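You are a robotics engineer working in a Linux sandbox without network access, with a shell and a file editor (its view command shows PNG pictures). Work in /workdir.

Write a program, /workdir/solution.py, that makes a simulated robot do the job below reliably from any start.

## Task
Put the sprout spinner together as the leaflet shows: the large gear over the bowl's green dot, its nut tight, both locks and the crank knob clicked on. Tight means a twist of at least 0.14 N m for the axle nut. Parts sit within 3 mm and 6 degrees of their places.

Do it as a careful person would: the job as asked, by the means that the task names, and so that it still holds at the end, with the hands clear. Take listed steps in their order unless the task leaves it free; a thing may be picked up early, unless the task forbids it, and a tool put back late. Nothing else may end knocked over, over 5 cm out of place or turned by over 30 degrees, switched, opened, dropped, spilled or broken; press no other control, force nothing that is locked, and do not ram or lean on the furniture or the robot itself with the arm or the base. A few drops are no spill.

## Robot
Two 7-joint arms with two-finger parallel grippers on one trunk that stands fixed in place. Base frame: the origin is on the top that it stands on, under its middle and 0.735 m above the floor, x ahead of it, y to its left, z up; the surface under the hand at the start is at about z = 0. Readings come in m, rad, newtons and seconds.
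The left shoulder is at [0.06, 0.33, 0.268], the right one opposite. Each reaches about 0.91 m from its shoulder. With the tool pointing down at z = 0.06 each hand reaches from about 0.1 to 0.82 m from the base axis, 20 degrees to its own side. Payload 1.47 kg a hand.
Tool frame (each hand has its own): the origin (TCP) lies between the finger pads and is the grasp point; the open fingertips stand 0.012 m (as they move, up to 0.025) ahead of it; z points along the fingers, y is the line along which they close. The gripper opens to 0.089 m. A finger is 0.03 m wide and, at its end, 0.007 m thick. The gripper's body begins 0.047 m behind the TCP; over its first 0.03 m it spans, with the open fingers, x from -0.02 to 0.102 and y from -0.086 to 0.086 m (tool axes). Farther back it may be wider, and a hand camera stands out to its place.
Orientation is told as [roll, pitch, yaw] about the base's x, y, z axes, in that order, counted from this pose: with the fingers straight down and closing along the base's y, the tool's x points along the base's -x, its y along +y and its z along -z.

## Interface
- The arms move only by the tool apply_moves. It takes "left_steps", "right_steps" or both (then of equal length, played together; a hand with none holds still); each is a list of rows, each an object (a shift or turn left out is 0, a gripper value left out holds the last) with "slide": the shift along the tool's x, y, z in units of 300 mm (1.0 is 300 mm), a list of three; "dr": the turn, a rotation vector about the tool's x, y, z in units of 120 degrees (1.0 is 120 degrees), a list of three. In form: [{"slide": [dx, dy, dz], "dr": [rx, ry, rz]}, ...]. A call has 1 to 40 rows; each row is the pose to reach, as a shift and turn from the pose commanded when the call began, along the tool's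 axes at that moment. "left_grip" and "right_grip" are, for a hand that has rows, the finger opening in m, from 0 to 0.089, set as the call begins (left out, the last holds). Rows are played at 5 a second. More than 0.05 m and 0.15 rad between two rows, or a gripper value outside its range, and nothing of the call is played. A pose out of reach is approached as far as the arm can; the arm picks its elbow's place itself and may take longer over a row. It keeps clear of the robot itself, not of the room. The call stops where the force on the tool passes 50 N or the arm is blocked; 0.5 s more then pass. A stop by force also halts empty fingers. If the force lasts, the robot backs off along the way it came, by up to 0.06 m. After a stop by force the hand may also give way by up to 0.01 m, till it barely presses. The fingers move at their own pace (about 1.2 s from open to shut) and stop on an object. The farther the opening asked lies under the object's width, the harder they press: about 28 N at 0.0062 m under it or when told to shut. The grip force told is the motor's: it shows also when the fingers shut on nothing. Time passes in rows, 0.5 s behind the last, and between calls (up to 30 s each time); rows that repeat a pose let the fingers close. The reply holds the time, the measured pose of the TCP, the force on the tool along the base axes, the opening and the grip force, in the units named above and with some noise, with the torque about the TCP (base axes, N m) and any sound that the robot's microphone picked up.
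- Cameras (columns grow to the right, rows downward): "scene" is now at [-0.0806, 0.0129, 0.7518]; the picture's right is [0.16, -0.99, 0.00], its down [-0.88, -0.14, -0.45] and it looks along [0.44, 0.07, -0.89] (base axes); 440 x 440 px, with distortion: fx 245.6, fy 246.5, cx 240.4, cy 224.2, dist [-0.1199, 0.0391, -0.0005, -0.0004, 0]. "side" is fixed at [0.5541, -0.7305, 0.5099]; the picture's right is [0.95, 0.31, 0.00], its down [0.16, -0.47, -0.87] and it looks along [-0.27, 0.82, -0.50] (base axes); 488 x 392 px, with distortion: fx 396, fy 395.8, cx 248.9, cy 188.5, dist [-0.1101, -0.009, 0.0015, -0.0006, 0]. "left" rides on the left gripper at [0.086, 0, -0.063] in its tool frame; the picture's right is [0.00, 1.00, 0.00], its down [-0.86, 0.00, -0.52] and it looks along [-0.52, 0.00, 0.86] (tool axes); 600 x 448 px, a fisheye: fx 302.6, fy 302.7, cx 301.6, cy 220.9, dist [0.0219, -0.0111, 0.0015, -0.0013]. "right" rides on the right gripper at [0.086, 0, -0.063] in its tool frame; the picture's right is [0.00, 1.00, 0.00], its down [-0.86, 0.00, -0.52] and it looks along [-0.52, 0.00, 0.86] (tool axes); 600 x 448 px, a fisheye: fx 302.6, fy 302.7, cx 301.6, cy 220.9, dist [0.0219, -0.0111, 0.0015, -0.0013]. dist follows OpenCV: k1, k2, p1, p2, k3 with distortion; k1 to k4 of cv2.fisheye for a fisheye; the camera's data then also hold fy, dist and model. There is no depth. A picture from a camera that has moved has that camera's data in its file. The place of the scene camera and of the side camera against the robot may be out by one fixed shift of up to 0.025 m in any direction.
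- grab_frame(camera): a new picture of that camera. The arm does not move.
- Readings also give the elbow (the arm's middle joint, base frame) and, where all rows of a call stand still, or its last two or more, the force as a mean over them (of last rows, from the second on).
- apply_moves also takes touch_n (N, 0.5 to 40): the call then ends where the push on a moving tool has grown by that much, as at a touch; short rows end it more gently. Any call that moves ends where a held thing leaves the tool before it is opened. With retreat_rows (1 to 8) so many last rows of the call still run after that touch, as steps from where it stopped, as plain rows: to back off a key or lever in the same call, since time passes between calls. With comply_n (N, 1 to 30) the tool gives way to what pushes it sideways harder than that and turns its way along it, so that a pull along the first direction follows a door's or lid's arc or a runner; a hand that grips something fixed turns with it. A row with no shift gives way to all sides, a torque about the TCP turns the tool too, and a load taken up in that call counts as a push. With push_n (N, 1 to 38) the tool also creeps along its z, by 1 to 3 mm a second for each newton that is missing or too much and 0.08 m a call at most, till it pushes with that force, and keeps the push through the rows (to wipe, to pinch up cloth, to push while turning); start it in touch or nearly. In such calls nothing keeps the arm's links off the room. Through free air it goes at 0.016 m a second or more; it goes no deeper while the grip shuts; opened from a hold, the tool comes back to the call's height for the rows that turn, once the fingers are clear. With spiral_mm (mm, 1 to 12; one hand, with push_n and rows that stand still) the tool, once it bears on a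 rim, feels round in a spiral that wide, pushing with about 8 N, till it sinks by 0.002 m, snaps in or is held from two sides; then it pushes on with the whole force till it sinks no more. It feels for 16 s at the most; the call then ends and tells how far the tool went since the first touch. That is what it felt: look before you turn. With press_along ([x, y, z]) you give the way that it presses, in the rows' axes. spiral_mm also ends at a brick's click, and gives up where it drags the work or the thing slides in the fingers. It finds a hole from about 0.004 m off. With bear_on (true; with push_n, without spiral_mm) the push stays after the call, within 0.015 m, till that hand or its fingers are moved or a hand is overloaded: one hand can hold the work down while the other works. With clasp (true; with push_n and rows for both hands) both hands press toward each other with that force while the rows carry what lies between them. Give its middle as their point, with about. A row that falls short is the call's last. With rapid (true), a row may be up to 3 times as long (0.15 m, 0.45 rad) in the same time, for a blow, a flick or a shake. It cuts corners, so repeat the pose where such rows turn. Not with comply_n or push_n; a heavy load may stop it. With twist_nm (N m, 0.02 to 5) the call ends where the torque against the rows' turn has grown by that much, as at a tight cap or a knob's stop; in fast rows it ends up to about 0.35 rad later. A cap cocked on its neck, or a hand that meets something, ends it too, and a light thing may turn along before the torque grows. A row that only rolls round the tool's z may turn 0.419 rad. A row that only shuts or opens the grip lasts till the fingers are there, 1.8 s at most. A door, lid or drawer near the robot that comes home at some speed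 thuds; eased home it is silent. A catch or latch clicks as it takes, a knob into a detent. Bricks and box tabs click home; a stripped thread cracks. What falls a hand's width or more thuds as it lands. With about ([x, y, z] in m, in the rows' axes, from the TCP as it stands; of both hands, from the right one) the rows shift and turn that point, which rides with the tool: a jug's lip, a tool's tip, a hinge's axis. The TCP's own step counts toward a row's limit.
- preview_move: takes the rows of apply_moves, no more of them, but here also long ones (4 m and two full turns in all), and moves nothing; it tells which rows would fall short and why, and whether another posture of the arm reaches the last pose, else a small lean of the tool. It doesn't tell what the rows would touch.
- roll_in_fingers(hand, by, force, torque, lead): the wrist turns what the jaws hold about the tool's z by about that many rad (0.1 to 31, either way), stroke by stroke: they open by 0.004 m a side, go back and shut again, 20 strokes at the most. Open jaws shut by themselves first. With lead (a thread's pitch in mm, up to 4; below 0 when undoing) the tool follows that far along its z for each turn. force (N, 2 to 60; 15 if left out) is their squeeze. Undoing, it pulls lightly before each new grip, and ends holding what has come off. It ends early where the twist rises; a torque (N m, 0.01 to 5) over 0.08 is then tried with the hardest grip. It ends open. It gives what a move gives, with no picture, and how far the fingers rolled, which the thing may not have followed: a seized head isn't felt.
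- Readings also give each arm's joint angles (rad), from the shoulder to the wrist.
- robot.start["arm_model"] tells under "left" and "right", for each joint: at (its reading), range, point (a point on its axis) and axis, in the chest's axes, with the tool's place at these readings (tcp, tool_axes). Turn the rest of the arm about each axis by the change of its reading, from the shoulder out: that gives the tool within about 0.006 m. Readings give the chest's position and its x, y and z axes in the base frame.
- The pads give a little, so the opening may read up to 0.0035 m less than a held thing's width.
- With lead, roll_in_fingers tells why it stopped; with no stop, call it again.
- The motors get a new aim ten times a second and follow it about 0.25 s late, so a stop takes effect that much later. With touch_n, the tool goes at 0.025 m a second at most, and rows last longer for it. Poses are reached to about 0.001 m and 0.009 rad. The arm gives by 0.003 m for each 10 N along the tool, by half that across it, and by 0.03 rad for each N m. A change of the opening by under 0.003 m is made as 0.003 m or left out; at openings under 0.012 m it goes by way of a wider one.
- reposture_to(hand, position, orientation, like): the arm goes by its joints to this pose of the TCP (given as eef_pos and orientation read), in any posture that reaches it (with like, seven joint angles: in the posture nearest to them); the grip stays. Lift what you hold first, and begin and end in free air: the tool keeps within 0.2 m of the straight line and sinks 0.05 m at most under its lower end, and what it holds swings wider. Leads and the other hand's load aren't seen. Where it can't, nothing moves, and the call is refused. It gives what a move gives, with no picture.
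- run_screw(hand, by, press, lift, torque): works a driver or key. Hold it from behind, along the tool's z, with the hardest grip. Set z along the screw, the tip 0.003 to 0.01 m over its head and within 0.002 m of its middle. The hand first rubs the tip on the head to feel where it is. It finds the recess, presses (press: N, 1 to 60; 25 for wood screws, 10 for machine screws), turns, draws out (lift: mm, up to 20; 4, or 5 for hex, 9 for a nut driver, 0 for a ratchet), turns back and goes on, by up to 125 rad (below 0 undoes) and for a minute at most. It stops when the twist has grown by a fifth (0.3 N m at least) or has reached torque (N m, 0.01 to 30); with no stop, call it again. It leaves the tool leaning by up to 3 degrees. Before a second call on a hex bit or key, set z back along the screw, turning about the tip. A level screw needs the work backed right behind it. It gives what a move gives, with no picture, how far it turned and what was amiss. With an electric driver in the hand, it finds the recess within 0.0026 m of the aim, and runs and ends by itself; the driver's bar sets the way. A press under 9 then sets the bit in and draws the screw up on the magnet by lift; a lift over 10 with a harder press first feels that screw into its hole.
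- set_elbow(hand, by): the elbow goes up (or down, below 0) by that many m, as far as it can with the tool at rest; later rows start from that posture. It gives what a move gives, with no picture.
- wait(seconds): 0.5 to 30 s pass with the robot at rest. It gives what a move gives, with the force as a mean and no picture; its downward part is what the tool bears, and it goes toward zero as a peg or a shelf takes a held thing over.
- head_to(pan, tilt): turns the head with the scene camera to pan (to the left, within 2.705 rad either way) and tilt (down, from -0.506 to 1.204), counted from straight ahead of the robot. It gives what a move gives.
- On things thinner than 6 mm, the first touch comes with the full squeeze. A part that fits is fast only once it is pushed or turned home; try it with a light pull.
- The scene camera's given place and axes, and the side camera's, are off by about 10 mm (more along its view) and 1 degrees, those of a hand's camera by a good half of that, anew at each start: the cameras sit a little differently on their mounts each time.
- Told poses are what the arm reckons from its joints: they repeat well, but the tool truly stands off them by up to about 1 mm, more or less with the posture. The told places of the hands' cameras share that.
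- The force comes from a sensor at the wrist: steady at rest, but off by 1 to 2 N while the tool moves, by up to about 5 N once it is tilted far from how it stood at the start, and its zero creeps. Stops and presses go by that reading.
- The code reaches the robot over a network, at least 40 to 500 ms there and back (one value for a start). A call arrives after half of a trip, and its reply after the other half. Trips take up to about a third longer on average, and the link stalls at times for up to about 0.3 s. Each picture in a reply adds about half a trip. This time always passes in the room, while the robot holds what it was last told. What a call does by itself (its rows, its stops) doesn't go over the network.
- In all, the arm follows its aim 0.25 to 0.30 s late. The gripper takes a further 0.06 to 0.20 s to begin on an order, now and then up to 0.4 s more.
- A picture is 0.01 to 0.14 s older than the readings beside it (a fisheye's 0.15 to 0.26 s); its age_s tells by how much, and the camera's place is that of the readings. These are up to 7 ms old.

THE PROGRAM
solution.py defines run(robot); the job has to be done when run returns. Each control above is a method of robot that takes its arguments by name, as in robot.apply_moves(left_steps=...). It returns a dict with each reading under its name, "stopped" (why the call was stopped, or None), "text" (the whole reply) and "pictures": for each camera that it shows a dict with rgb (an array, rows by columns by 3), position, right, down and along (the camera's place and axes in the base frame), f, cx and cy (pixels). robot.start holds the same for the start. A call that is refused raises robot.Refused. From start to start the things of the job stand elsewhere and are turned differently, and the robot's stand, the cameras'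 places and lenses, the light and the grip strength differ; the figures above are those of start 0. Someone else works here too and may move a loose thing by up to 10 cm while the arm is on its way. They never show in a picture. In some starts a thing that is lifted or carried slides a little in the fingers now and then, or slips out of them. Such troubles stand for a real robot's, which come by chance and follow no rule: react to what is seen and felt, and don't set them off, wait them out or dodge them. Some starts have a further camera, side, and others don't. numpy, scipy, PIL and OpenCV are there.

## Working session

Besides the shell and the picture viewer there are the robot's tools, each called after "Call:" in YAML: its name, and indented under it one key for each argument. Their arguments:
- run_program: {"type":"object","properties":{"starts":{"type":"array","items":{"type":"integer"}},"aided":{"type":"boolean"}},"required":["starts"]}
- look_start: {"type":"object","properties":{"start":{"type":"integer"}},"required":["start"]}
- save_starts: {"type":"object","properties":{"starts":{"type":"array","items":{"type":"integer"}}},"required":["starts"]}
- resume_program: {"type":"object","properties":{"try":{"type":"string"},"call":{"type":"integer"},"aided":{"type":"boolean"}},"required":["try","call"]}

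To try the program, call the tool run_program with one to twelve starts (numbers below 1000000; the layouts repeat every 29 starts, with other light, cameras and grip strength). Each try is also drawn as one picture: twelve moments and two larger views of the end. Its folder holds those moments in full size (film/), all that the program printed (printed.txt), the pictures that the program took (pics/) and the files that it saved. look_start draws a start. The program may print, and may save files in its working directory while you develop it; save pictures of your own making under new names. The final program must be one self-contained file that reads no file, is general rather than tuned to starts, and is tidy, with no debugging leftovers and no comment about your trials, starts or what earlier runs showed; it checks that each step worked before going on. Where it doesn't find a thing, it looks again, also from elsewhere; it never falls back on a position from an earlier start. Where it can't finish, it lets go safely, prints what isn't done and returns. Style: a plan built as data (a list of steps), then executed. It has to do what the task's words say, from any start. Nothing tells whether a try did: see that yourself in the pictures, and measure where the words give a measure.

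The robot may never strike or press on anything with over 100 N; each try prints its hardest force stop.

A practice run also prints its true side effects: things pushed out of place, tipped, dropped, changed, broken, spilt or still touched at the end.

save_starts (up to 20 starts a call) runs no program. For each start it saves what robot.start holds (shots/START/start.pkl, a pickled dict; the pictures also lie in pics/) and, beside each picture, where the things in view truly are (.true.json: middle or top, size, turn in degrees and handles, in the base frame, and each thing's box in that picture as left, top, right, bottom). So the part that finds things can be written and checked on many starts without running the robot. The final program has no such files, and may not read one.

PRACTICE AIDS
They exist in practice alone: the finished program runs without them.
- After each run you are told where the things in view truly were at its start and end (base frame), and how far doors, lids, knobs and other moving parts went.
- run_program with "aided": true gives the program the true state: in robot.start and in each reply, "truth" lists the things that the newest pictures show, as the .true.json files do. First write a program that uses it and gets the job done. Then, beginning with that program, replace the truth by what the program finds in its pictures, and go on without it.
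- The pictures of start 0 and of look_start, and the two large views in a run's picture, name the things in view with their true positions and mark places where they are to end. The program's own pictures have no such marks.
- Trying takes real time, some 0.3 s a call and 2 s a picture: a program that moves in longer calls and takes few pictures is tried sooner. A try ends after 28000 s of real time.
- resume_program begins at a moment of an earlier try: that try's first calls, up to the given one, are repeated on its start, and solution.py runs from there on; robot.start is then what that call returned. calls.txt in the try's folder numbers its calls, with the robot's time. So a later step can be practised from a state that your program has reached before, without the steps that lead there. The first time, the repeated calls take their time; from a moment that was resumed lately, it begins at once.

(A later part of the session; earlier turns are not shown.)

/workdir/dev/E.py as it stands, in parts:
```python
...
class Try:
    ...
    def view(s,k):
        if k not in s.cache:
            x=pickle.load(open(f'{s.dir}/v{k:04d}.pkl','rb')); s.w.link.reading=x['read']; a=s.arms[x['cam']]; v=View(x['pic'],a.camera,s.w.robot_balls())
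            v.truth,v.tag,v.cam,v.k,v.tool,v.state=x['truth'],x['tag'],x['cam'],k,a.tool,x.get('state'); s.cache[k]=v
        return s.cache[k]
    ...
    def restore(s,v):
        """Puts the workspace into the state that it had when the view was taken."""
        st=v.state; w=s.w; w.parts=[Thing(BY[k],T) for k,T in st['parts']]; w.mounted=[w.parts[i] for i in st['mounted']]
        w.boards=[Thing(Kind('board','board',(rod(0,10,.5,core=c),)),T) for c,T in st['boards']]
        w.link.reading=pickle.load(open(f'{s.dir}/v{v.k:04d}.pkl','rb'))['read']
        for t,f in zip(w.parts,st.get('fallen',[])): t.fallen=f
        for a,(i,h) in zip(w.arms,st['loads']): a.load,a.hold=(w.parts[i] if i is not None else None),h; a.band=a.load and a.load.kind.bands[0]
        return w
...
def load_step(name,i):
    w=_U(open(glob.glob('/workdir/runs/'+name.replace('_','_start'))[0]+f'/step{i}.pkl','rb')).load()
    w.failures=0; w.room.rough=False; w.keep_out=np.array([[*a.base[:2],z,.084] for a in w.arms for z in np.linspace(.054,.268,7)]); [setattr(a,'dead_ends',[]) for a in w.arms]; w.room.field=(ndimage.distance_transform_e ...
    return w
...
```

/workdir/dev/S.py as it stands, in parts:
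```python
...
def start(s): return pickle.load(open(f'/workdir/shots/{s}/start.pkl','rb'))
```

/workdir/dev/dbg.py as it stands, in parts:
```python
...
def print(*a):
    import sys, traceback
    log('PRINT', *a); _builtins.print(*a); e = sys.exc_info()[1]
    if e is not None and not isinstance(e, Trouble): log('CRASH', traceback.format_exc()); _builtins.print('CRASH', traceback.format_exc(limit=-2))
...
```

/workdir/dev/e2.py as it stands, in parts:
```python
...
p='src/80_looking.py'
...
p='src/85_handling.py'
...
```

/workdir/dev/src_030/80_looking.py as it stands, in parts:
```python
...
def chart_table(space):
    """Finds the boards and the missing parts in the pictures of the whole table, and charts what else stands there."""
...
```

```bash
cd /workdir; cat dev/src/40_views.py dev/src/55_finding.py
```

```text
# ---------------------------------------------------------------- pictures

WOOD = np.array([0.21, -0.27])
CHROMA_BINS = np.arange(-1, 1.01, 0.02)

# How much a pixel has each colour, from its log red/green (a) and log blue/green (b) against a grey thing.
COLOURS = {
    'wood': lambda a, b: ramp(a, 0.07, 0.12) * ramp(a, 0.55, 0.42) * ramp(b, -0.08, -0.14) * ramp(b, -0.72, -0.6),
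    'board': lambda a, b: ramp(b - a, 0.14, 0.22) * ramp(b - a, 0.85, 0.65) * ramp(b, -0.02, 0.04),
    'blue': lambda a, b: ramp(b - a, 0.55, 0.95) * ramp(b, 0.15, 0.3),
    'green': lambda a, b: ramp(np.maximum(a, b), -0.1, -0.3),
    'yellow': lambda a, b: ramp(b + 1.6 * a, -0.08, -0.25) * ramp(a, -0.1, 0.05) * ramp(b, -0.15, -0.3),
    'orange': lambda a, b: ramp(a, 0.38, 0.6) * ramp(b, -0.25, -0.45) * ramp(a + 0.4 * b, 0, 0.15),
    'red': lambda a, b: ramp(a, 0.35, 0.7) * ramp(b + 0.25 * a, -0.2, 0.05),
    'white': lambda a, b: ramp(a, 0.16, 0.07) * ramp(b - a, 0.24, 0.1) * ramp(a, -0.18, -0.1),
    'black': lambda a, b: ramp(a - b, 0.5, 0.25) * ramp(a - b, -0.42, -0.26),
}


@dataclass(eq=False)
class Camera:
    """What has been learnt about a camera: how it sits on its mount, how far its hand stands off the told place, and
    its colour cast."""
    mount: np.ndarray = field(default_factory=pose)
    offset: np.ndarray = field(default_factory=lambda: np.zeros(3))
    table_colours: np.ndarray = field(default_factory=lambda: np.zeros((len(CHROMA_BINS) - 1,) * 2))

    @property
    def cast(self):
        peak = np.unravel_index(ndimage.gaussian_filter(self.table_colours, 2).argmax(), self.table_colours.shape)
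        return CHROMA_BINS[list(peak)] + 0.01 - WOOD


def sample(image, uv):
    uv = np.asarray(uv, np.float32)
    flat = uv.reshape(-1, uv.shape[-2], 2)
    values = cv2.remap(image, flat[..., 0], flat[..., 1], cv2.INTER_LINEAR)
    return values.reshape(uv.shape[:-1] + image.shape[2:])


def disk(radius):
    return cv2.getStructuringElement(cv2.MORPH_ELLIPSE, (2 * round(radius) + 1,) * 2)


def told_frame(picture):
    axes = Rotation.from_matrix(np.array([picture[k] for k in ('right', 'down', 'along')]).T)
    return pose(axes.as_matrix(), picture['position'])


class View:
    """One picture, with the robot's own limbs masked out."""

    def __init__(self, picture, camera, robot_balls):
        self.camera, self.lens = camera, {k: v for k, v in picture.items() if k != 'rgb'}
        self.told = told_frame(picture)
        self.fisheye = picture.get('model') == 'fisheye'
        self.rgb = picture['rgb']
        self.smooth = cv2.GaussianBlur(self.rgb.astype(np.float32), (0, 0), 0.75)
        self.chroma = np.log((self.smooth[..., ::2] + 4) / (self.smooth[..., 1:2] + 4))
        self.robot_balls, self.maps = robot_balls, {}
        self.mask_robot()

    def mask_robot(self):
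        balls, self.seen = self.robot_balls, np.ones(self.rgb.shape[:2], np.float32)
        rows, columns = np.indices(self.seen.shape)
        off_centre = np.hypot(columns - self.lens['cx'], rows - self.lens['cy']) / self.lens['f']
        if self.fisheye:
            self.seen[(off_centre > 1.07) | (rows > 0.86 * len(rows))] = 0
        local = carry(inverse(self.frame), balls[:, :3])
        ahead = local[:, 2] > np.maximum(1.5 * balls[:, 3], 0.4 * length(local))
        sizes = 1.2 * self.lens['f'] * balls[:, 3] / (length(local) if self.fisheye else local[:, 2]) + 2
        for (u, v), size in zip(self.project(balls[ahead, :3]), sizes[ahead]):
            cv2.circle(self.seen, (round(u), round(v)), round(size), 0, -1)
        self.seen = cv2.erode(self.seen, disk(2), borderValue=0)

    @property
    def frame(self):
        return shift(self.camera.offset) @ self.told @ self.camera.mount

    @property
    def eye(self):
        return place_of(self.frame)

    def project(self, points):
        local = (points - self.eye) @ self.frame[:3, :3]
        aside = np.maximum(length(local[..., :2]), 1e-9)
        angle, k = np.arctan2(aside, local[..., 2]), self.lens['dist']
        if self.fisheye:
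            radius = angle * np.polyval([k[3], k[2], k[1], k[0], 1], np.minimum(angle, 1.3) ** 2)
        else:
            slope = np.tan(np.minimum(angle, 1.5))
            radius = slope * np.polyval([k[4], k[1], k[0], 1], np.minimum(slope, 1.3) ** 2)
        focal, centre = [self.lens['f'], self.lens['fy']], [self.lens['cx'], self.lens['cy']]
        return local[..., :2] * (radius / aside)[..., None] * focal + centre

    def scale(self, point):
        """Pixels per metre at a point."""
        return self.lens['f'] / length(point - self.eye)

    def sees(self, points):
        return sample(self.seen, self.project(np.atleast_2d(points))) > 0.99

    def learn_cast(self, table_points):
        """Counts the warm colours on the table top; the commonest is the wood's."""
        chroma = sample(self.chroma, self.project(table_points))[self.sees(table_points)]
        warm = chroma[chroma[:, 0] - chroma[:, 1] > 0.3]
        self.camera.table_colours += np.histogram2d(*warm.T, [CHROMA_BINS] * 2)[0]

    def colour(self, name, closing=0):
        """A map from 0 to 1 of a colour, with notches up to `closing` pixels in radius filled."""
        if (name, closing) not in self.maps:
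            if closing:
                share = cv2.morphologyEx(self.colour(name), cv2.MORPH_CLOSE, disk(closing))
            elif name == 'dark':
                light = np.log(self.smooth.max(-1) + 4)
                darker = cv2.morphologyEx(light, cv2.MORPH_BLACKHAT, np.ones((71, 71)))
                share = ramp(darker, 0.5, 1.1) * ramp(light, 4.3, 3.8)
            elif name == 'bare':
                share = np.maximum(self.colour('wood'), self.colour('board'))
            else:
                paling = 1 - 0.5 * ramp(self.smooth[..., 1:2], 150, 230)
                share = COLOURS[name](*np.moveaxis(self.chroma - paling * self.camera.cast, -1, 0))
                share *= {'white': 1 - self.colour('dark'), 'black': self.colour('dark')}.get(name, 1)
            self.maps[name, closing] = share.astype(np.float32)
        return self.maps[name, closing]

    def silhouette(self, solids, T, grow=0):
        mask = np.zeros(self.seen.shape, np.uint8)
        for solid in solids:
            uv = np.clip(self.project(carry(T, solid.rims[0].reshape(-1, 3))), -2000, 2000)
            cv2.fillConvexPoly(mask, cv2.convexHull((uv * 16).astype(np.int32)), 1, shift=4)
        return cv2.dilate(mask, disk(grow)) if grow else mask

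    def without(self, hiders, window=None):
        """This view less the pixels that show these things, and less all outside the mouth of a `window` bowl."""
        view = copy.copy(self)
        view.seen = self.seen * self.silhouette([BOWL_MOUTH], window.pose) if window else self.seen.copy()
        for thing in hiders:
            view.seen[self.silhouette(thing.kind.solids + thing.kind.metal, thing.pose, 2) > 0] = 0
        return view
# ---------------------------------------------------------------- finding parts

SEARCH_CELL = 0.004
BOARD_TOP = 0.01
BOARD = Kind('board', 'board', (rod(0, BOARD_TOP / MM, 0.5, core=(135, 150)),))


def search_grid(low, high, z):
    xs, ys = (np.arange(a, b, SEARCH_CELL) for a, b in zip(low[:2], high[:2]))
    return np.stack(np.broadcast_arrays(xs[:, None], ys, z), -1)


def mean_over(image, shape):
    return cv2.filter2D(image, -1, shape / shape.sum(), borderType=cv2.BORDER_CONSTANT)


def disk_mean(image, inner, outer):
    """The mean of a map on the search grid over a ring round each cell."""
    steps = np.arange(-math.ceil(outer / SEARCH_CELL), math.ceil(outer / SEARCH_CELL) + 1) * SEARCH_CELL
    radii = np.hypot(steps[:, None], steps)
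    return mean_over(image, (radii >= inner) & (radii <= outer))


def sightings(kind, views, low, high, height=None):
    """Places that show a patch of the part's colour and size on bare table, as (likeness, place), the best first."""
    grid = search_grid(low, high, height or (0.015 if kind.height < 0.05 else 0.8 * kind.height))
    outside = kind.extent + 3 * MM if kind.small else kind.radius + 0.01
    total, weights = 0, 0
    for view in views:
        uv = view.project(grid)
        visible = sample(view.seen, uv)
        own, bare = (sample(view.colour(name), uv) * visible for name in (kind.colour, 'bare'))
        seen = disk_mean(visible, 0, 0.85 * kind.radius)
        seen_around = disk_mean(visible, outside, outside + 0.012) + 1e-3
        inside = disk_mean(own, 0, 0.85 * kind.radius) / np.maximum(seen, 0.5)
        own, bare = (disk_mean(share, outside, outside + 0.012) / seen_around for share in (own, bare))
        weight = seen * (0.4 / length(grid - view.eye)) ** 4
        total += weight * inside * (1 - own) * (0.15 + 0.85 * bare ** 2)
        weights += weight
    likeness = ndimage.gaussian_filter(total / (weights + 0.05), 0.7)
    peaks = (likeness == ndimage.maximum_filter(likeness, round(2 * kind.extent / SEARCH_CELL))) & (likeness > 0.03)
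    return sorted(zip(likeness[peaks], grid[peaks]), key=lambda sighting: -sighting[0])


def find_boards(views, low, high):
    """The boards that parts are laid out on: rectangles of their size with much of their colour and little wood."""
    grid = search_grid(low, high, BOARD_TOP)
    total, weights = 0, 0.02
    for view in views:
        uv = view.project(grid)
        weight = sample(view.seen, uv) * (0.4 / length(grid - view.eye)) ** 4
        total, weights = total + weight * sample(view.colour('board') - view.colour('wood'), uv), weights + weight
    yaws, around = circle(180) / 2, search_grid([-0.204] * 2, [0.205] * 2, 0)
    shapes = [ramp(board_distance([Thing(BOARD, spin(Z, yaw))], around), SEARCH_CELL / 2, -SEARCH_CELL / 2)
              for yaw in yaws]
    likeness = np.array([mean_over(total / weights, shape) for shape in shapes])
    peaks = (likeness.max(0) == ndimage.maximum_filter(likeness.max(0), len(around))) & (likeness.max(0) > 0.3)
    return [Thing(BOARD, pose(turn(Z, yaw), place * [1, 1, 0]))
            for yaw, place in zip(yaws[likeness.argmax(0)[peaks]], grid[peaks])]


def board_distance(boards, places):
    """How far places lie outside the nearest board; less than zero on one."""
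    distance = np.full(np.shape(places)[:-1], np.inf)
    for board in boards:
        beyond = abs(carry(inverse(board.pose), places)[..., :2]) - np.array(board.kind.solids[0].core) * MM
        distance = np.minimum(distance, length(np.maximum(beyond, 0)) + np.minimum(beyond.max(-1), 0))
    return distance


def ground_at(boards, places):
    return BOARD_TOP * (board_distance(boards, places) < 0)


def resting_pose(kind, R, place, ground):
    """The part, turned by R, with its middle over the place and its lowest point on the ground."""
    T = pose(R, place - R @ kind.middle)
    return shift(Z * (ground - Thing(kind, T).bottom)) @ T


def attitude(tilt, azimuth):
    return turn(Z, azimuth) @ turn(Y, tilt)


def implausibility(kind, T, boards):
    """From 0 to 1: how far a pose is from lying on the table, on a board, or over the edge of one."""
    skin = carry(T, kind.skin[:, :3])
    outside = board_distance(boards, skin)
    sunk = (BOARD_TOP * (outside < -4 * MM) - skin[:, 2]).max()
    afloat = (skin[:, 2] - BOARD_TOP * (outside < 4 * MM)).min()
    leaning = abs(tilt_of(T) / DEG - np.abs([0, 180, *kind.lying])).min()
    propped = math.asin(BOARD_TOP / kind.extent) / DEG * (abs(outside).min() < 4 * MM)
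    return max(ramp(sunk, 1 * MM, 3.5 * MM), ramp(afloat, 1.5 * MM, 7 * MM), 0.7 * ramp(leaning - propped, 8, 20))


def coverage(kind, T, view):
    """The share of a part's outline that is filled with its colour."""
    shape = view.silhouette(kind.solids, T) * view.seen
    return (view.colour(kind.colour) * shape).sum() / (shape.sum() + 30)


def refine(kind, T, views, leeway, rough=True):
    """A close fit from a rough or a near one, with the part turned the right way about its axis."""
    if kind.eared and rough:
        T = turned_to_ears(kind, T, views)
    if kind is not LARGE_GEAR:
        T = fit(kind, T, views, leeway, (8, 6, 4) if rough and not kind.small else (4, 4)).pose
    if kind.teeth:
        T = scan(kind, T @ spin(Z, circle(5) / kind.teeth), views, 0.8 * MM, 3)
    found = fit(kind, T, views, leeway, (3, *FINE))
    if kind.marks:
        found.pose = turned_to_marks(kind, found.pose, views)
    found.quality *= 0.5 + 0.5 * ramp(max(coverage(kind, found.pose, view) for view in views), 0.2, 0.6)
    found.quality *= ramp(found.share_seen, 0.1, 0.6)
    return found


def rough_poses(kind, place, views, boards):
    """The likeliest poses of a part near a place, for each way in which it might lie, and whether it leans."""
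    step = (1.2 if kind.small else 2.5) * MM

    def best(tilts, azimuths, ground):
        return scan(kind, [resting_pose(kind, attitude(tilt * DEG, azimuth), place, ground)
                           for tilt in tilts for azimuth in azimuths], views, step)

    if kind is BOWL:
        yield best([0], [0], 0), False
        return
    by_edge = abs(board_distance(boards, place)) < kind.extent + 0.012
    for ground in (0, BOARD_TOP) if by_edge else (ground_at(boards, place),):
        level = [best([tilt], [0], ground) for tilt in (0, 180)]
        for tilt in kind.lying:
            lying = best([tilt], circle(24), ground)
            level += [lying, best([tilt], [angle_about(Z, -X, axis_of(lying))], ground)]
        yield from itertools.product(level, (False, True))
    if by_edge and kind.small:
        yield from ((best(tilts, circle(12), 0), True) for tilts in ((25, 45), (135, 155), (75,), (105,)))
    elif by_edge:
        away = circle(24)[np.argmax(board_distance(boards, place + 0.01 * heading(circle(24))))]
        yield from ((best([math.degrees(BOARD_TOP / (span * kind.radius))], [away], 0), True) for span in (1.1, 1.7))


def recognise(kind, place, views, boards):
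    """The best fit of a part near a place. Its quality also counts how well the part would be supported."""
    fits = []
    for guess, leaning in rough_poses(kind, place, views, boards):
        fits.append(refine(kind, guess, views, slack(3, 3 * leaning, 10 * leaning, 10)))
        fits[-1].quality *= (1 - 0.12 * leaning) * (1 - 0.4 * implausibility(kind, fits[-1].pose, boards))
    return max(fits, key=lambda found: found.quality)


def recognise_aloft(kind, centre, views):
    """The best fit of a part that may lie in any way in or on the spinner, from two views or more."""
    seen = [sighting for height in np.arange(0.04, 0.135, 0.006)
            for sighting in sightings(kind, views, centre - 0.12, centre + 0.12, height)[:1]]
    seen.sort(key=lambda sighting: -sighting[0])
    places = [place for _, place in (seen[:2] if kind.small else seen[:8:3])]
    tilts = [0, 45, 135, 180, *kind.lying] if kind.small else [0, 12, 25, 40]
    guesses = [scan(kind, [shift(place) @ pose(attitude(tilt * DEG, azimuth)) @ shift(-kind.middle)
                           for azimuth in circle(16 if tilt % 180 else 1)], views, (1.2 if kind.small else 2.5) * MM)
               for place in places for tilt in tilts]
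    return max([refine(kind, guess, views, slack(3, 5, 12, 10)) for guess in guesses] + [Fit(pose())],
               key=lambda found: found.quality)


def hole_evidence(kind, T, views):
    """Above zero where the ends in view show the bore at the part's foot, below zero where at its top."""
    evidence = 0
    for view, (end, outward) in itertools.product(views, ((0, -1), (kind.height, 1))):
        facing = outward * unit(carry(inverse(T), view.eye) - end * Z)[2]
        rings = [carry(T, end * Z + radius * heading(circle(16))) for radius in (1.5 * MM, 3 * MM, 6.3 * MM)]
        if facing > 0.45 and view.sees(rings[2]).all():
            light = np.log(sample(view.smooth, view.project(np.array(rings)))[..., 0] + 8)
            darker = np.median(light[2]) - np.percentile(light[:2], 30)
            evidence -= outward * facing * np.clip(darker / 0.25 - 1, -1, 1)
    return evidence


def turned_over(kind, T):
    """The pose with the part end for end in about the same outline, which is that of its teeth if it has any."""
    middle = Z * np.mean(kind.solids[0].z) * MM if kind.teeth else kind.middle
    return T @ about(middle, spin(X, math.pi))


def pin_evidence(kind, T, views):
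    """Above zero where the crank pin shows if the pose has it on top, and does not if the pose has it underneath."""
    *foot, radius = np.array(kind.marks[0]) * MM
    spots = carry((T if T[2, 2] > 0 else turned_over(kind, T)) @ spin(Z, circle(kind.teeth)), foot)
    evidence = [sum(spot_evidence(view, kind.colour, spot, radius) for view in views) for spot in spots]
    return np.sign(T[2, 2]) * ((max(evidence) - np.median(evidence)) / 0.42 - 1)
```

```bash
cd /workdir; cat dev/E.py; ls runs/031_start155/v03[67]*; sed -n 656,672p runs/031_start155/log.txt | cut -c1-160; dmesg 2>/dev/null | tail -3; cat /sys/fs/cgroup/memory.events 2>/dev/null; cat /sys/fs/cgroup/memory.peak 2>/dev/null
```

```text
"""Replay of runs made with dbg.py."""
from D import *
import re as _re
BY={k.name:k for k in PARTS}
TN={'bowl': 'spinner bowl', 'basket': 'spinner basket', 'drive disc': 'drive disc', 'lid': 'spinner lid', 'small gear': 'small gear','large gear': 'large gear', 'lock': 'lid lock', 'nut': 'axle nut', 'knob': 'black crank knob'}
class Try:
    def __init__(s,name):
        d=s.dir=glob.glob('/workdir/runs/'+name.replace('_','_start'))[0]; s.name=name
        s.st=pickle.load(open(d+'/start.pkl' if os.path.exists(d+'/start.pkl') else f'/workdir/shots/{name.split("_")[1]}/start.pkl','rb'))
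        s.w=w=Workspace(FakeRobot(s.st)); s.arms={a.name:a for a in w.arms}; s.log=open(d+'/log.txt').read(); s.cache={}
        s.calls=[(int(n),c,t.strip()) for n,c,t in _re.findall(r'#(\d+) snap (\w+) ?(.*)',s.log)]
        for h,a in s.arms.items(): View(s.st['pictures'][h],a.camera,w.start_balls).learn_cast(WORK_STRIP)
        for h,m in _re.findall(r'> calibrate (?:bowl )?(\w+)(?:(?!> calibrate).)*?< calibrate cpu \S+ (\[.*?\])',s.log,_re.S): s.arms[h].camera.mount=twist(np.array(eval(m))/1000)
        o=_re.findall(r'< calibrate_cameras cpu \S+ (\[.*?\])',s.log)
        if o: w.arms[0].camera.offset=np.array(eval(o[-1]))/1000; w.arms[1].camera.offset=-w.arms[0].camera.offset
        s.survey=s.views('photograph_table')[:5]
        for v in s.survey: v.learn_cast(WORK_STRIP)
        w.overview=s.survey
    def view(s,k):
        if k not in s.cache:
            x=pickle.load(open(f'{s.dir}/v{k:04d}.pkl','rb')); s.w.link.reading=x['read']; a=s.arms[x['cam']]; v=View(x['pic'],a.camera,s.w.robot_balls())
            v.truth,v.tag,v.cam,v.k,v.tool,v.state=x['truth'],x['tag'],x['cam'],k,a.tool,x.get('state'); s.cache[k]=v
        return s.cache[k]
    def views(s,tag,cam=None): return [s.view(k) for k,c,t in s.calls if t.startswith(tag) and cam in (None,c)]
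    def restore(s,v):
        """Puts the workspace into the state that it had when the view was taken."""
        st=v.state; w=s.w; w.parts=[Thing(BY[k],T) for k,T in st['parts']]; w.mounted=[w.parts[i] for i in st['mounted']]
        w.boards=[Thing(Kind('board','board',(rod(0,10,.5,core=c),)),T) for c,T in st['boards']]
        w.link.reading=pickle.load(open(f'{s.dir}/v{v.k:04d}.pkl','rb'))['read']
        for t,f in zip(w.parts,st.get('fallen',[])): t.fallen=f
        for a,(i,h) in zip(w.arms,st['loads']): a.load,a.hold=(w.parts[i] if i is not None else None),h; a.band=a.load and a.load.kind.bands[0]
        return w
def true_of(v,kind,near=np.zeros(3)):
    c=[t for t in v.truth or [] if t['name']==TN[kind.name]]; return min(c,key=lambda t:length(t['centre']-near)) if c else None
def true_pose(v,kind,near=np.zeros(3)):
    t=true_of(v,kind,near); return pose(turn(Z,t['yaw']*DEG),[*t['centre'][:2],t['foot_top_z'][0]])
def cmap(v,name): return cv2.cvtColor(np.uint8(255*v.colour(name)*(.5+.5*v.seen)),cv2.COLOR_GRAY2BGR)
class _U(pickle.Unpickler):
    def persistent_load(s,i): return FakeRobot(None) if i=='robot' else next(k for k in (*PARTS,POLE,FLANGE,BOARD) if k.name==i)
    def find_class(s,m,n): return globals()[n] if n in ('Workspace','Link','Arm','Chain','Camera','Thing','Kind','Solid','Room','View','Band') else super().find_class(m,n)
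def load_step(name,i):
    w=_U(open(glob.glob('/workdir/runs/'+name.replace('_','_start'))[0]+f'/step{i}.pkl','rb')).load()
    w.failures=0; w.room.rough=False; w.keep_out=np.array([[*a.base[:2],z,.084] for a in w.arms for z in np.linspace(.054,.268,7)]); [setattr(a,'dead_ends',[]) for a in w.arms]; w.room.field=(ndimage.distance_transform_edt(w.room.heights[...,None]<=np.arange(0,TALLEST+.2,CELL))-.5)*CELL
    return w
def calls(name):
    f=open(glob.glob('/workdir/runs/'+name.replace('_','_start'))[0]+'/calls.pkl','rb'); o={}
    while True:
        try: x=pickle.load(f); o[x[0]]=x[1:]
        except EOFError: return o
runs/031_start155/v0362.pkl
runs/031_start155/v0365.pkl
runs/031_start155/v0370.pkl
runs/031_start155/v0372.pkl
runs/031_start155/v0374.pkl
runs/031_start155/v0376.pkl
runs/031_start155/v0378.pkl
< locate TROUBLE the large gear is lost: it is not where it was seen
PRINT large gear onto the axle: the large gear is lost: it is not where it was seen
> photograph_table
  #366 t=694.4 w=1070 repost {'hand': 'left'} p[475.1, 139.1, 385.8] F[-0.2, 0.6, 0.7] M[-0.11, -0.03, 0.0] gap 88.4 q[0.52, 0.06, -0.05, 1.5, -0.07, 1.7, -0.5]
  #367 t=696.1 w=1073 repost {'hand': 'left'} p[347.9, 406.5, 550.2] F[-0.4, 0.1, 0.9] M[-0.02, -0.03, 0.0] gap 88.4 q[-0.25, -0.31, -0.01, 1.38, 0.0, 2.08, -0.
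  #368 t=698.5 w=1076 repost {'hand': 'right'} p[513.4, -53.5, 357.5] F[0.1, 0.9, -0.3] M[-0.13, -0.03, 0.01] gap 86.4 q[0.43, 0.12, 0.01, 1.56, 0.26, 1.4, -1.7
  #369 t=701.0 w=1079 repost {'hand': 'right'} p[231.3, 283.8, 341.5] F[0.2, 1.2, -0.4] M[-0.14, 0.02, 0.08] gap 86.4 q[1.12, 0.44, 0.0, 1.25, 0.54, 1.35, -1.42
  #370 snap right photograph_table
  #371 t=703.7 w=1084 repost {'hand': 'right'} p[192.3, 93.3, 343.6] F[0.3, 0.9, -0.2] M[-0.12, 0.03, 0.05] gap 86.4 q[1.04, -0.1, 0.02, 1.86, 0.4, 1.46, -1.79]
  #372 snap right photograph_table
  #373 t=705.5 w=1088 repost {'hand': 'right'} p[191.9, -110.8, 343.8] F[0.0, 1.0, -0.1] M[-0.15, -0.01, 0.04] gap 86.4 q[0.76, -0.54, -0.01, 2.2, 0.27, 1.77, -
  #374 snap right photograph_table
  #375 t=707.9 w=1093 repost {'hand': 'right'} p[230.6, -335.5, 341.7] F[0.6, 1.0, -0.3] M[-0.12, 0.05, 0.09] gap 86.4 q[-0.34, -0.64, 0.0, 2.27, 0.2, 2.01, -2.
  #376 snap right photograph_table
  #377 t=710.0 w=1099 repost {'hand': 'right'} p[206.7, -523.4, 343.7] F[-0.8, 0.8, -0.3] M[-0.11, -0.16, -0.07] gap 86.4 q[-1.22, -0.73, -0.05, 2.35, 0.34, 1.6
  #378 snap right photograph_table
> chart_table
```

```bash
cd /workdir/dev; cat > t132.py <<'EOF'
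from E import *
import resource, time, tracemalloc, faulthandler; faulthandler.enable()
t = Try('031_155'); w = load_step('031_155', 11)
views = [t.view(k) for k in (370, 372, 374, 376, 378)]
w0 = t.restore(views[-1]); w0.room = w.room; w0.overview = views
print([p.kind.name for p in w0.parts]); print('rss', resource.getrusage(resource.RUSAGE_SELF).ru_maxrss / 1e3)
tracemalloc.start(); t0 = time.time()
chart_table(w0)
print(time.time() - t0, 'peak', tracemalloc.get_traced_memory()[1] / 1e6, 'rss', resource.getrusage(resource.RUSAGE_SELF).ru_maxrss / 1e3)
print([(p.kind.name, np.round(p.middle, 3)) for p in w0.parts[-1:]])
w0.parts, w0.boards, w0.mounted = [], [], []; w0.overview = t.survey; tracemalloc.reset_peak(); t0 = time.time()
chart_table(w0)
print(time.time() - t0, 'peak', tracemalloc.get_traced_memory()[1] / 1e6, 'rss', resource.getrusage(resource.RUSAGE_SELF).ru_maxrss / 1e3)
EOF
python t132.py; cd ..; for r in runs/031_start1*; do echo $r $(stat -c %y $r/log.txt | cut -c12-19) $(stat -c %y $r/start.pkl | cut -c12-19) $(du -sm $r | cut -f1)MB $(ls $r | wc -l) $(tail -1 $r/log.txt | cut -c1-50); done; df -h /workdir /tmp | cat
```

```text
['bowl', 'basket', 'lid', 'drive disc', 'small gear', 'lock', 'lock', 'nut', 'knob']
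rss 364.012
1.3451173305511475 peak 110.876081 rss 433.948
[('large gear', array([ 0.391, -0.51 ,  0.024]))]
10.245407342910767 peak 352.426765 rss 649.056
runs/031_start149 21:45:14 21:13:06 194MB 179 === END t=1264 wall 1928
runs/031_start150 21:38:33 21:12:37 193MB 177 === END t=932 wall 1555
runs/031_start152 21:45:17 21:13:38 109MB 101 === END t=1002 wall 1899
runs/031_start153 21:40:02 21:13:52 197MB 177 === END t=989 wall 1570
runs/031_start154 21:39:39 21:12:39 194MB 177 === END t=1003 wall 1620
runs/031_start155 21:31:32 21:13:11 132MB 118 > chart_table
runs/031_start156 21:43:24 21:13:12 204MB 187 === END t=1171 wall 1812
runs/031_start157 21:45:03 21:13:48 216MB 197 === END t=1199 wall 1875
runs/031_start158 21:47:39 21:13:17 134MB 126 === END t=1206 wall 2063
runs/031_start159 22:00:46 21:12:37 213MB 192 === END t=2166 wall 2889
runs/031_start160 21:40:55 21:13:50 199MB 182 === END t=1012 wall 1625
runs/031_start161 21:54:05 21:12:39 142MB 129 === END t=1446 wall 2485
Filesystem      Size  Used Avail Use% Mounted on
/dev/vda        252G   14G   68G  17% /
/dev/vda        252G   14G   68G  17% /
```

```bash
cd /workdir/dev; cat ed.py; cat capsize.py; cat build.py; cat src/75_grips.py
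```

```text
def sub(p,a,b,n=1):
    p='/workdir/dev/'+p; s=open(p).read(); assert s.count(a)>=1,(p,a); open(p,'w').write(s.replace(a,b) if n==0 else s.replace(a,b,n))
def cut(p,a,b,new):
    p='/workdir/dev/'+p; s=open(p).read(); i=s.index(a); j=s.index(b,i+1) if b else len(s); open(p,'w').write(s[:i]+new+s[j:])
def capsize(space):
    thing = next_part(space, LARGE_GEAR); locate(space, thing)
    if thing.pose[2, 2] < 0: return
    sites = [Site(resting_pose(LARGE_GEAR, attitude(tilt * DEG, az), spot * [1, 1, 0], spot[2])) for spot in free_spots(space, thing) for az in circle(8) for tilt in (95, 100)]
    here = present_site(space, thing).table(space, thing)[0] + grips(LARGE_GEAR, LARGE_GEAR.bands[0])[1]
    costs = [(here + s.table(space, thing)[0]).min() for s in sites]
    if not np.isfinite(min(costs)): return print('no capsize')
    arm, band, tool, site = next_move(space, thing, sites[np.argmin(costs)])
    pick_up(space, thing, arm, band, tool); put_down(space, arm, site); thing.fallen = True
PLAN.insert(next(i for i, s in enumerate(PLAN) if s.text.startswith('large gear')), Step('capsize', capsize))
import sys,glob,os
def source(extra=()):
    files=sorted(glob.glob('/workdir/dev/src/[0-9]*.py'))
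    return '\n\n'.join(open(f).read() for f in files+list(extra))
if __name__=='__main__':
    s=source(sys.argv[1:]); open('/workdir/solution.py','w').write(s); compile(s,'solution.py','exec'); print(len(s.split('\n')),'lines')
# ---------------------------------------------------------------- planning grips

BACK_OFF, LIFT = 0.065, 0.05
RELAY_COST, TOPPLING_COST, SPARE_BAND_COST = 4.0, 2.0, 3.0


def leaning_grips(kind, band, lean):
    """The best grips with the tool at one lean to the part's axis, for several heights of the fingertips above what
    the part stands or lies on, and with an upright tool also a little to either side. Each is a tool pose in the part's
    frame and a cost for how poorly it holds."""
    contact = np.linspace([*band.at, band.z[0]], [*band.at, band.z[1]], 41) * MM
    tip, R = fingertip(band.shut), turn(Y, lean) @ FINGERS_DOWN
    aside, depth = np.array(list(itertools.product(np.arange(-14, 14.1), np.arange(0, 12, 0.5)))).T * MM
    tools = pose(R, contact[20] - apply(R, aside[:, None] * X + (tip - depth)[:, None] * Z))
    x, _, z = np.moveaxis(carry(inverse(tools), contact), -1, 0)
    inset = np.min([PAD_HALF_WIDTH - abs(x), tip - z, z - tip + PAD_LENGTH], 0)
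    held = ramp(inset, 0, 5 * MM).mean(1) * length(contact[-1] - contact[0])
    cost = np.where(held > 1.2 * MM, 7 * MM / (held + 1e-9), np.inf) + 25 * abs(aside)
    way_in = np.concatenate([finger_balls(band.ajar) - [0, 0, back, 0] for back in np.linspace(0, BACK_OFF, 9)])
    closing = finger_balls(band.shut + 2.4 * MM)
    for balls, least, good in ((closing, 0.3, 1.1), (way_in, 1, 2.5), (np.array(BODY) * MM, 8, 15)):
        cost += tightness((kind.distance(carry(tools, balls[:, :3])) - balls[:, 3]).min(1), least * MM, good * MM)
    corners = carry(tools, np.array([[side * PAD_HALF_WIDTH, 0, tip] for side in (-1, 1)]))
    standing = (corners[..., 2] if math.cos(lean) > 0 else kind.height - corners[..., 2]).min(1)
    lying = kind.radius - (corners[..., 0] * np.sign(R[0, 2])).max(1)
    limits = [(standing > a * MM) & (lying > b * MM) for a in (-np.inf, 1.6, 2.6, 4.5) for b in (-np.inf, 1.6, 3, 5)]
    limits += [side * aside > 4.5 * MM for side in (-1, 1) if lean == 0]
    choices = [np.where(limit, cost, np.inf) for limit in limits]
    return [(tools[i], cost[i]) for i in sorted({choice.argmin() for choice in choices if np.isfinite(choice.min())})]


@functools.cache
def grips(kind, band):
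    leans = np.arange(-180, 180, 15) if kind.small else np.arange(-52.5, 53, 7.5)
    leans = np.r_[leans, leans + 180] if kind is LARGE_GEAR else leans
    tools, costs = map(np.array, zip(*(grip for lean in leans for grip in leaning_grips(kind, band, lean * DEG))))
    if kind.eared:
        return np.concatenate([tools, about(np.r_[band.at, 0] * MM, spin(Z, math.pi)) @ tools]), np.tile(costs, 2)
    return tools, costs + SPARE_BAND_COST * kind.bands.index(band)


def alike(kind, T):
    """The poses of a part that are as good as this one for taking hold of it."""
    if kind is LARGE_GEAR:
        return T @ spin(Z, circle(kind.teeth))
    return T[None] if kind.eared else squared(T) @ spin(Z, circle(24 if abs(T[2, 2]) > 0.5 else 72))


def hand_cost(space, thing, band, tools):
    """A cost for how little room a hand has to shut on a thing at these tool poses, and to come and go."""
    fingers = np.concatenate([finger_balls(band.shut), finger_balls(band.ajar)])
    way_in = np.concatenate([finger_balls(band.ajar)[::2] - [0, 0, back, 0] for back in (0.012, 0.03, BACK_OFF)])
    body = np.concatenate([np.array(BODY) * MM - [0, 0, back, 0] for back in (0, BACK_OFF)])

    def over_table(poses):
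        balls = np.concatenate([finger_balls(band.ajar), body[:len(BODY)]])
        return np.where((poses[:, 2, :3] @ balls[:, :3].T + poses[:, 2, 3:] > balls[:, 3]).all(1), 0, np.inf)

    def room_for(balls, least, good):
        return lambda poses: space.tightness(space.clearance(moved_balls(poses, balls), [thing], good), least, good)

    return screened(tools, over_table, room_for(body, 8 * MM, 22 * MM), room_for(fingers, MM, 3 * MM),
                    room_for(way_in, 2 * MM, 6 * MM))


def arm_cost(space, arm, band, tools, detours):
    """A cost for how hard it is for an arm to be at these tool poses, and to go from there to each of their detours."""
    def cramp(gap):
        return lambda q: 2 * space.tightness(space.arm_clearance(arm, q, gap), LEAST_CLEARANCE, 0.04)

    q = arm.chain.postures(tools)
    cost = screened(q, arm.chain.strain, cramp(band.ajar))
    for detour in detours:
        possible = np.isfinite(cost)
        if possible.any():
            there = arm.chain.postures(detour(tools[possible]))
            jump = np.where(abs(there - q[possible]).max(1) < 1.2, 0, np.inf)
            cost[possible] += jump + 0.3 * screened(there, arm.chain.strain, cramp(band.shut))
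    return cost + space.misgivings(arm, backed(tools))


def backed(tools):
    return tools @ shift(-BACK_OFF * Z)


@dataclass
class Site:
    """A pose in which a part is to be taken or put down.

    `lift` is how far straight above it the part is carried, `sweep` how far it is turned to and fro there, and
    `upright` whether the tool has to be along the part's axis. A part that topples when let go ends at `after`.
    """
    pose: np.ndarray
    lift: float = LIFT
    sweep: float = 0.0
    upright: bool = False
    after: np.ndarray = None

    def costs(self, space, thing, band, arms, tools):
        """For each of the arms, a cost for holding the thing here by a band at each of these tool poses."""
        turns = [about(place_of(self.pose), spin(Z, side * self.sweep)) for side in (-1, 1) if self.sweep]

        def along_axis(poses):
            if not self.upright:
                return 0.6 * np.arccos(np.clip(-poses[:, 2, 2], -1, 1))
            off = length(carry(inverse(poses), place_of(self.pose) + np.outer([0, 0.04], Z))[..., :2]).max(1)
            return np.where(off < 3 * MM, 0, np.inf)

        def room_when(motion):
            return lambda poses: hand_cost(space, thing, band, motion @ poses) / (1 + len(turns))

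        hand = screened(tools, along_axis, *map(room_when, [pose(), *turns])) + TOPPLING_COST * (self.after is not None)
        detours = [backed] + [motion.__matmul__ for motion in [shift(self.lift * Z), *turns]]
        costs, possible = np.tile(hand, (len(arms), 1)), np.isfinite(hand)
        for arm, cost in zip(arms, costs):
            cost[possible] += arm_cost(space, arm, band, tools[possible], detours) if possible.any() else 0
        return costs

    def table(self, space, thing):
        """For each arm and each of the part's grips, the least cost here and the tool pose that has it."""
        tables = []
        for band in thing.kind.bands:
            tools = alike(thing.kind, self.pose)[:, None] @ grips(thing.kind, band)[0]
            costs = self.costs(space, thing, band, space.arms, tools.reshape(-1, 4, 4)).reshape(2, *tools.shape[:2])
            tables.append((costs.min(1), tools[costs.argmin(1), np.arange(tools.shape[1])]))
        return [np.concatenate(column, 1) for column in zip(*tables)]


def free_spots(space, thing):
    """Level places with room for a thing and the hand round it: one near it, and one that both arms reach well."""
    places = GROUND[(abs(GROUND[..., 0] - 0.32) < 0.14) & (abs(GROUND[..., 1]) < 0.6)]
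    places = places[abs(board_distance(space.boards, places)) > thing.kind.extent + 0.012]
    room = np.min([space.room.distance(places + 0.02 * Z)] + [
        length((places - other.middle)[:, :2]) - other.kind.extent
        for other in space.parts + space.fixtures[1:] if other is not thing], 0) - thing.kind.extent
    reach = np.array([abs(length(places - arm.base) - 0.38) for arm in space.arms])
    spots = []
    for remoteness in (reach.min(0) + 0.5 * length(places - thing.middle), reach.max(0)):
        cost = 0.25 * tightness(room, 0.015, 0.08) + remoteness
        if np.isfinite(cost.min(initial=np.inf)):
            spots.append(places[cost.argmin()])
    return [spot + ground_at(space.boards, spot) * Z for spot in spots]


def resting_sites(space, thing):
    """Ways to put a thing down for a new grip: upright, aslant and, if it is far over, so that it topples back."""
    kind, sites = thing.kind, []
    ways = [(0, 0, yaw) for yaw in circle(8 if kind.eared else 1) if kind is not KNOB]
    tilts = [(tilt, tilt) for tilt in kind.lying[:1] if kind.small or tilt_of(thing.pose) > math.pi / 2]
    tilts += [kind.toppling] * bool(tilt_of(thing.pose) > kind.toppling[0] * DEG)
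    ways += [(*pair, azimuth) for pair in tilts for azimuth in circle(8)]
    for spot, (*pair, azimuth) in itertools.product(free_spots(space, thing), ways):
        before, after = (resting_pose(kind, attitude(tilt * DEG, azimuth), spot * [1, 1, 0], spot[2]) for tilt in pair)
        sites.append(Site(before, after=after if pair[0] != pair[1] else None))
    return sites


def present_site(space, thing):
    """The site where a thing is now, with a lift that takes it clear of the spinner if it is on or in that."""
    return Site(thing.pose, max(0.135 - thing.bottom, 0.03) if space.on_spinner(thing) else LIFT)


def next_move(space, thing, seat):
    """The first move of the cheapest way to the seat: the arm, its band and tool pose, and the site to go to."""
    bands, hold_cost = zip(*((band, cost) for band in thing.kind.bands for cost in grips(thing.kind, band)[1]))
    (here, tools), there = present_site(space, thing).table(space, thing), seat.table(space, thing)[0] + hold_cost
    sites, onward = [seat], [there]
    if (here + there).min() > RELAY_COST + there.min() + 2:
        rests = resting_sites(space, thing)
        puts = np.array([site.table(space, thing)[0] for site in rests]).reshape(-1, *there.shape)
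        takes = np.array([put if site.after is None else Site(site.after).table(space, thing)[0]
                          for site, put in zip(rests, puts)]).reshape(puts.shape)
        to_go = (takes + there).min((1, 2)) + RELAY_COST
        between = (takes[:, None] + hold_cost + puts).min((2, 3)) + RELAY_COST
        for _ in range(2):
            to_go = np.minimum(to_go, (between + to_go).min(1, initial=np.inf))
        sites, onward = sites + rests, onward + list(puts + hold_cost + to_go[:, None, None])
    total = here + np.array(onward)
    if not np.isfinite(total.min()):
        raise Trouble(f'no grip on the {thing.kind.name} leads to its seat')
    site, arm, grip = np.unravel_index(total.argmin(), total.shape)
    return space.arms[arm], bands[grip], tools[arm, grip], sites[site]
```

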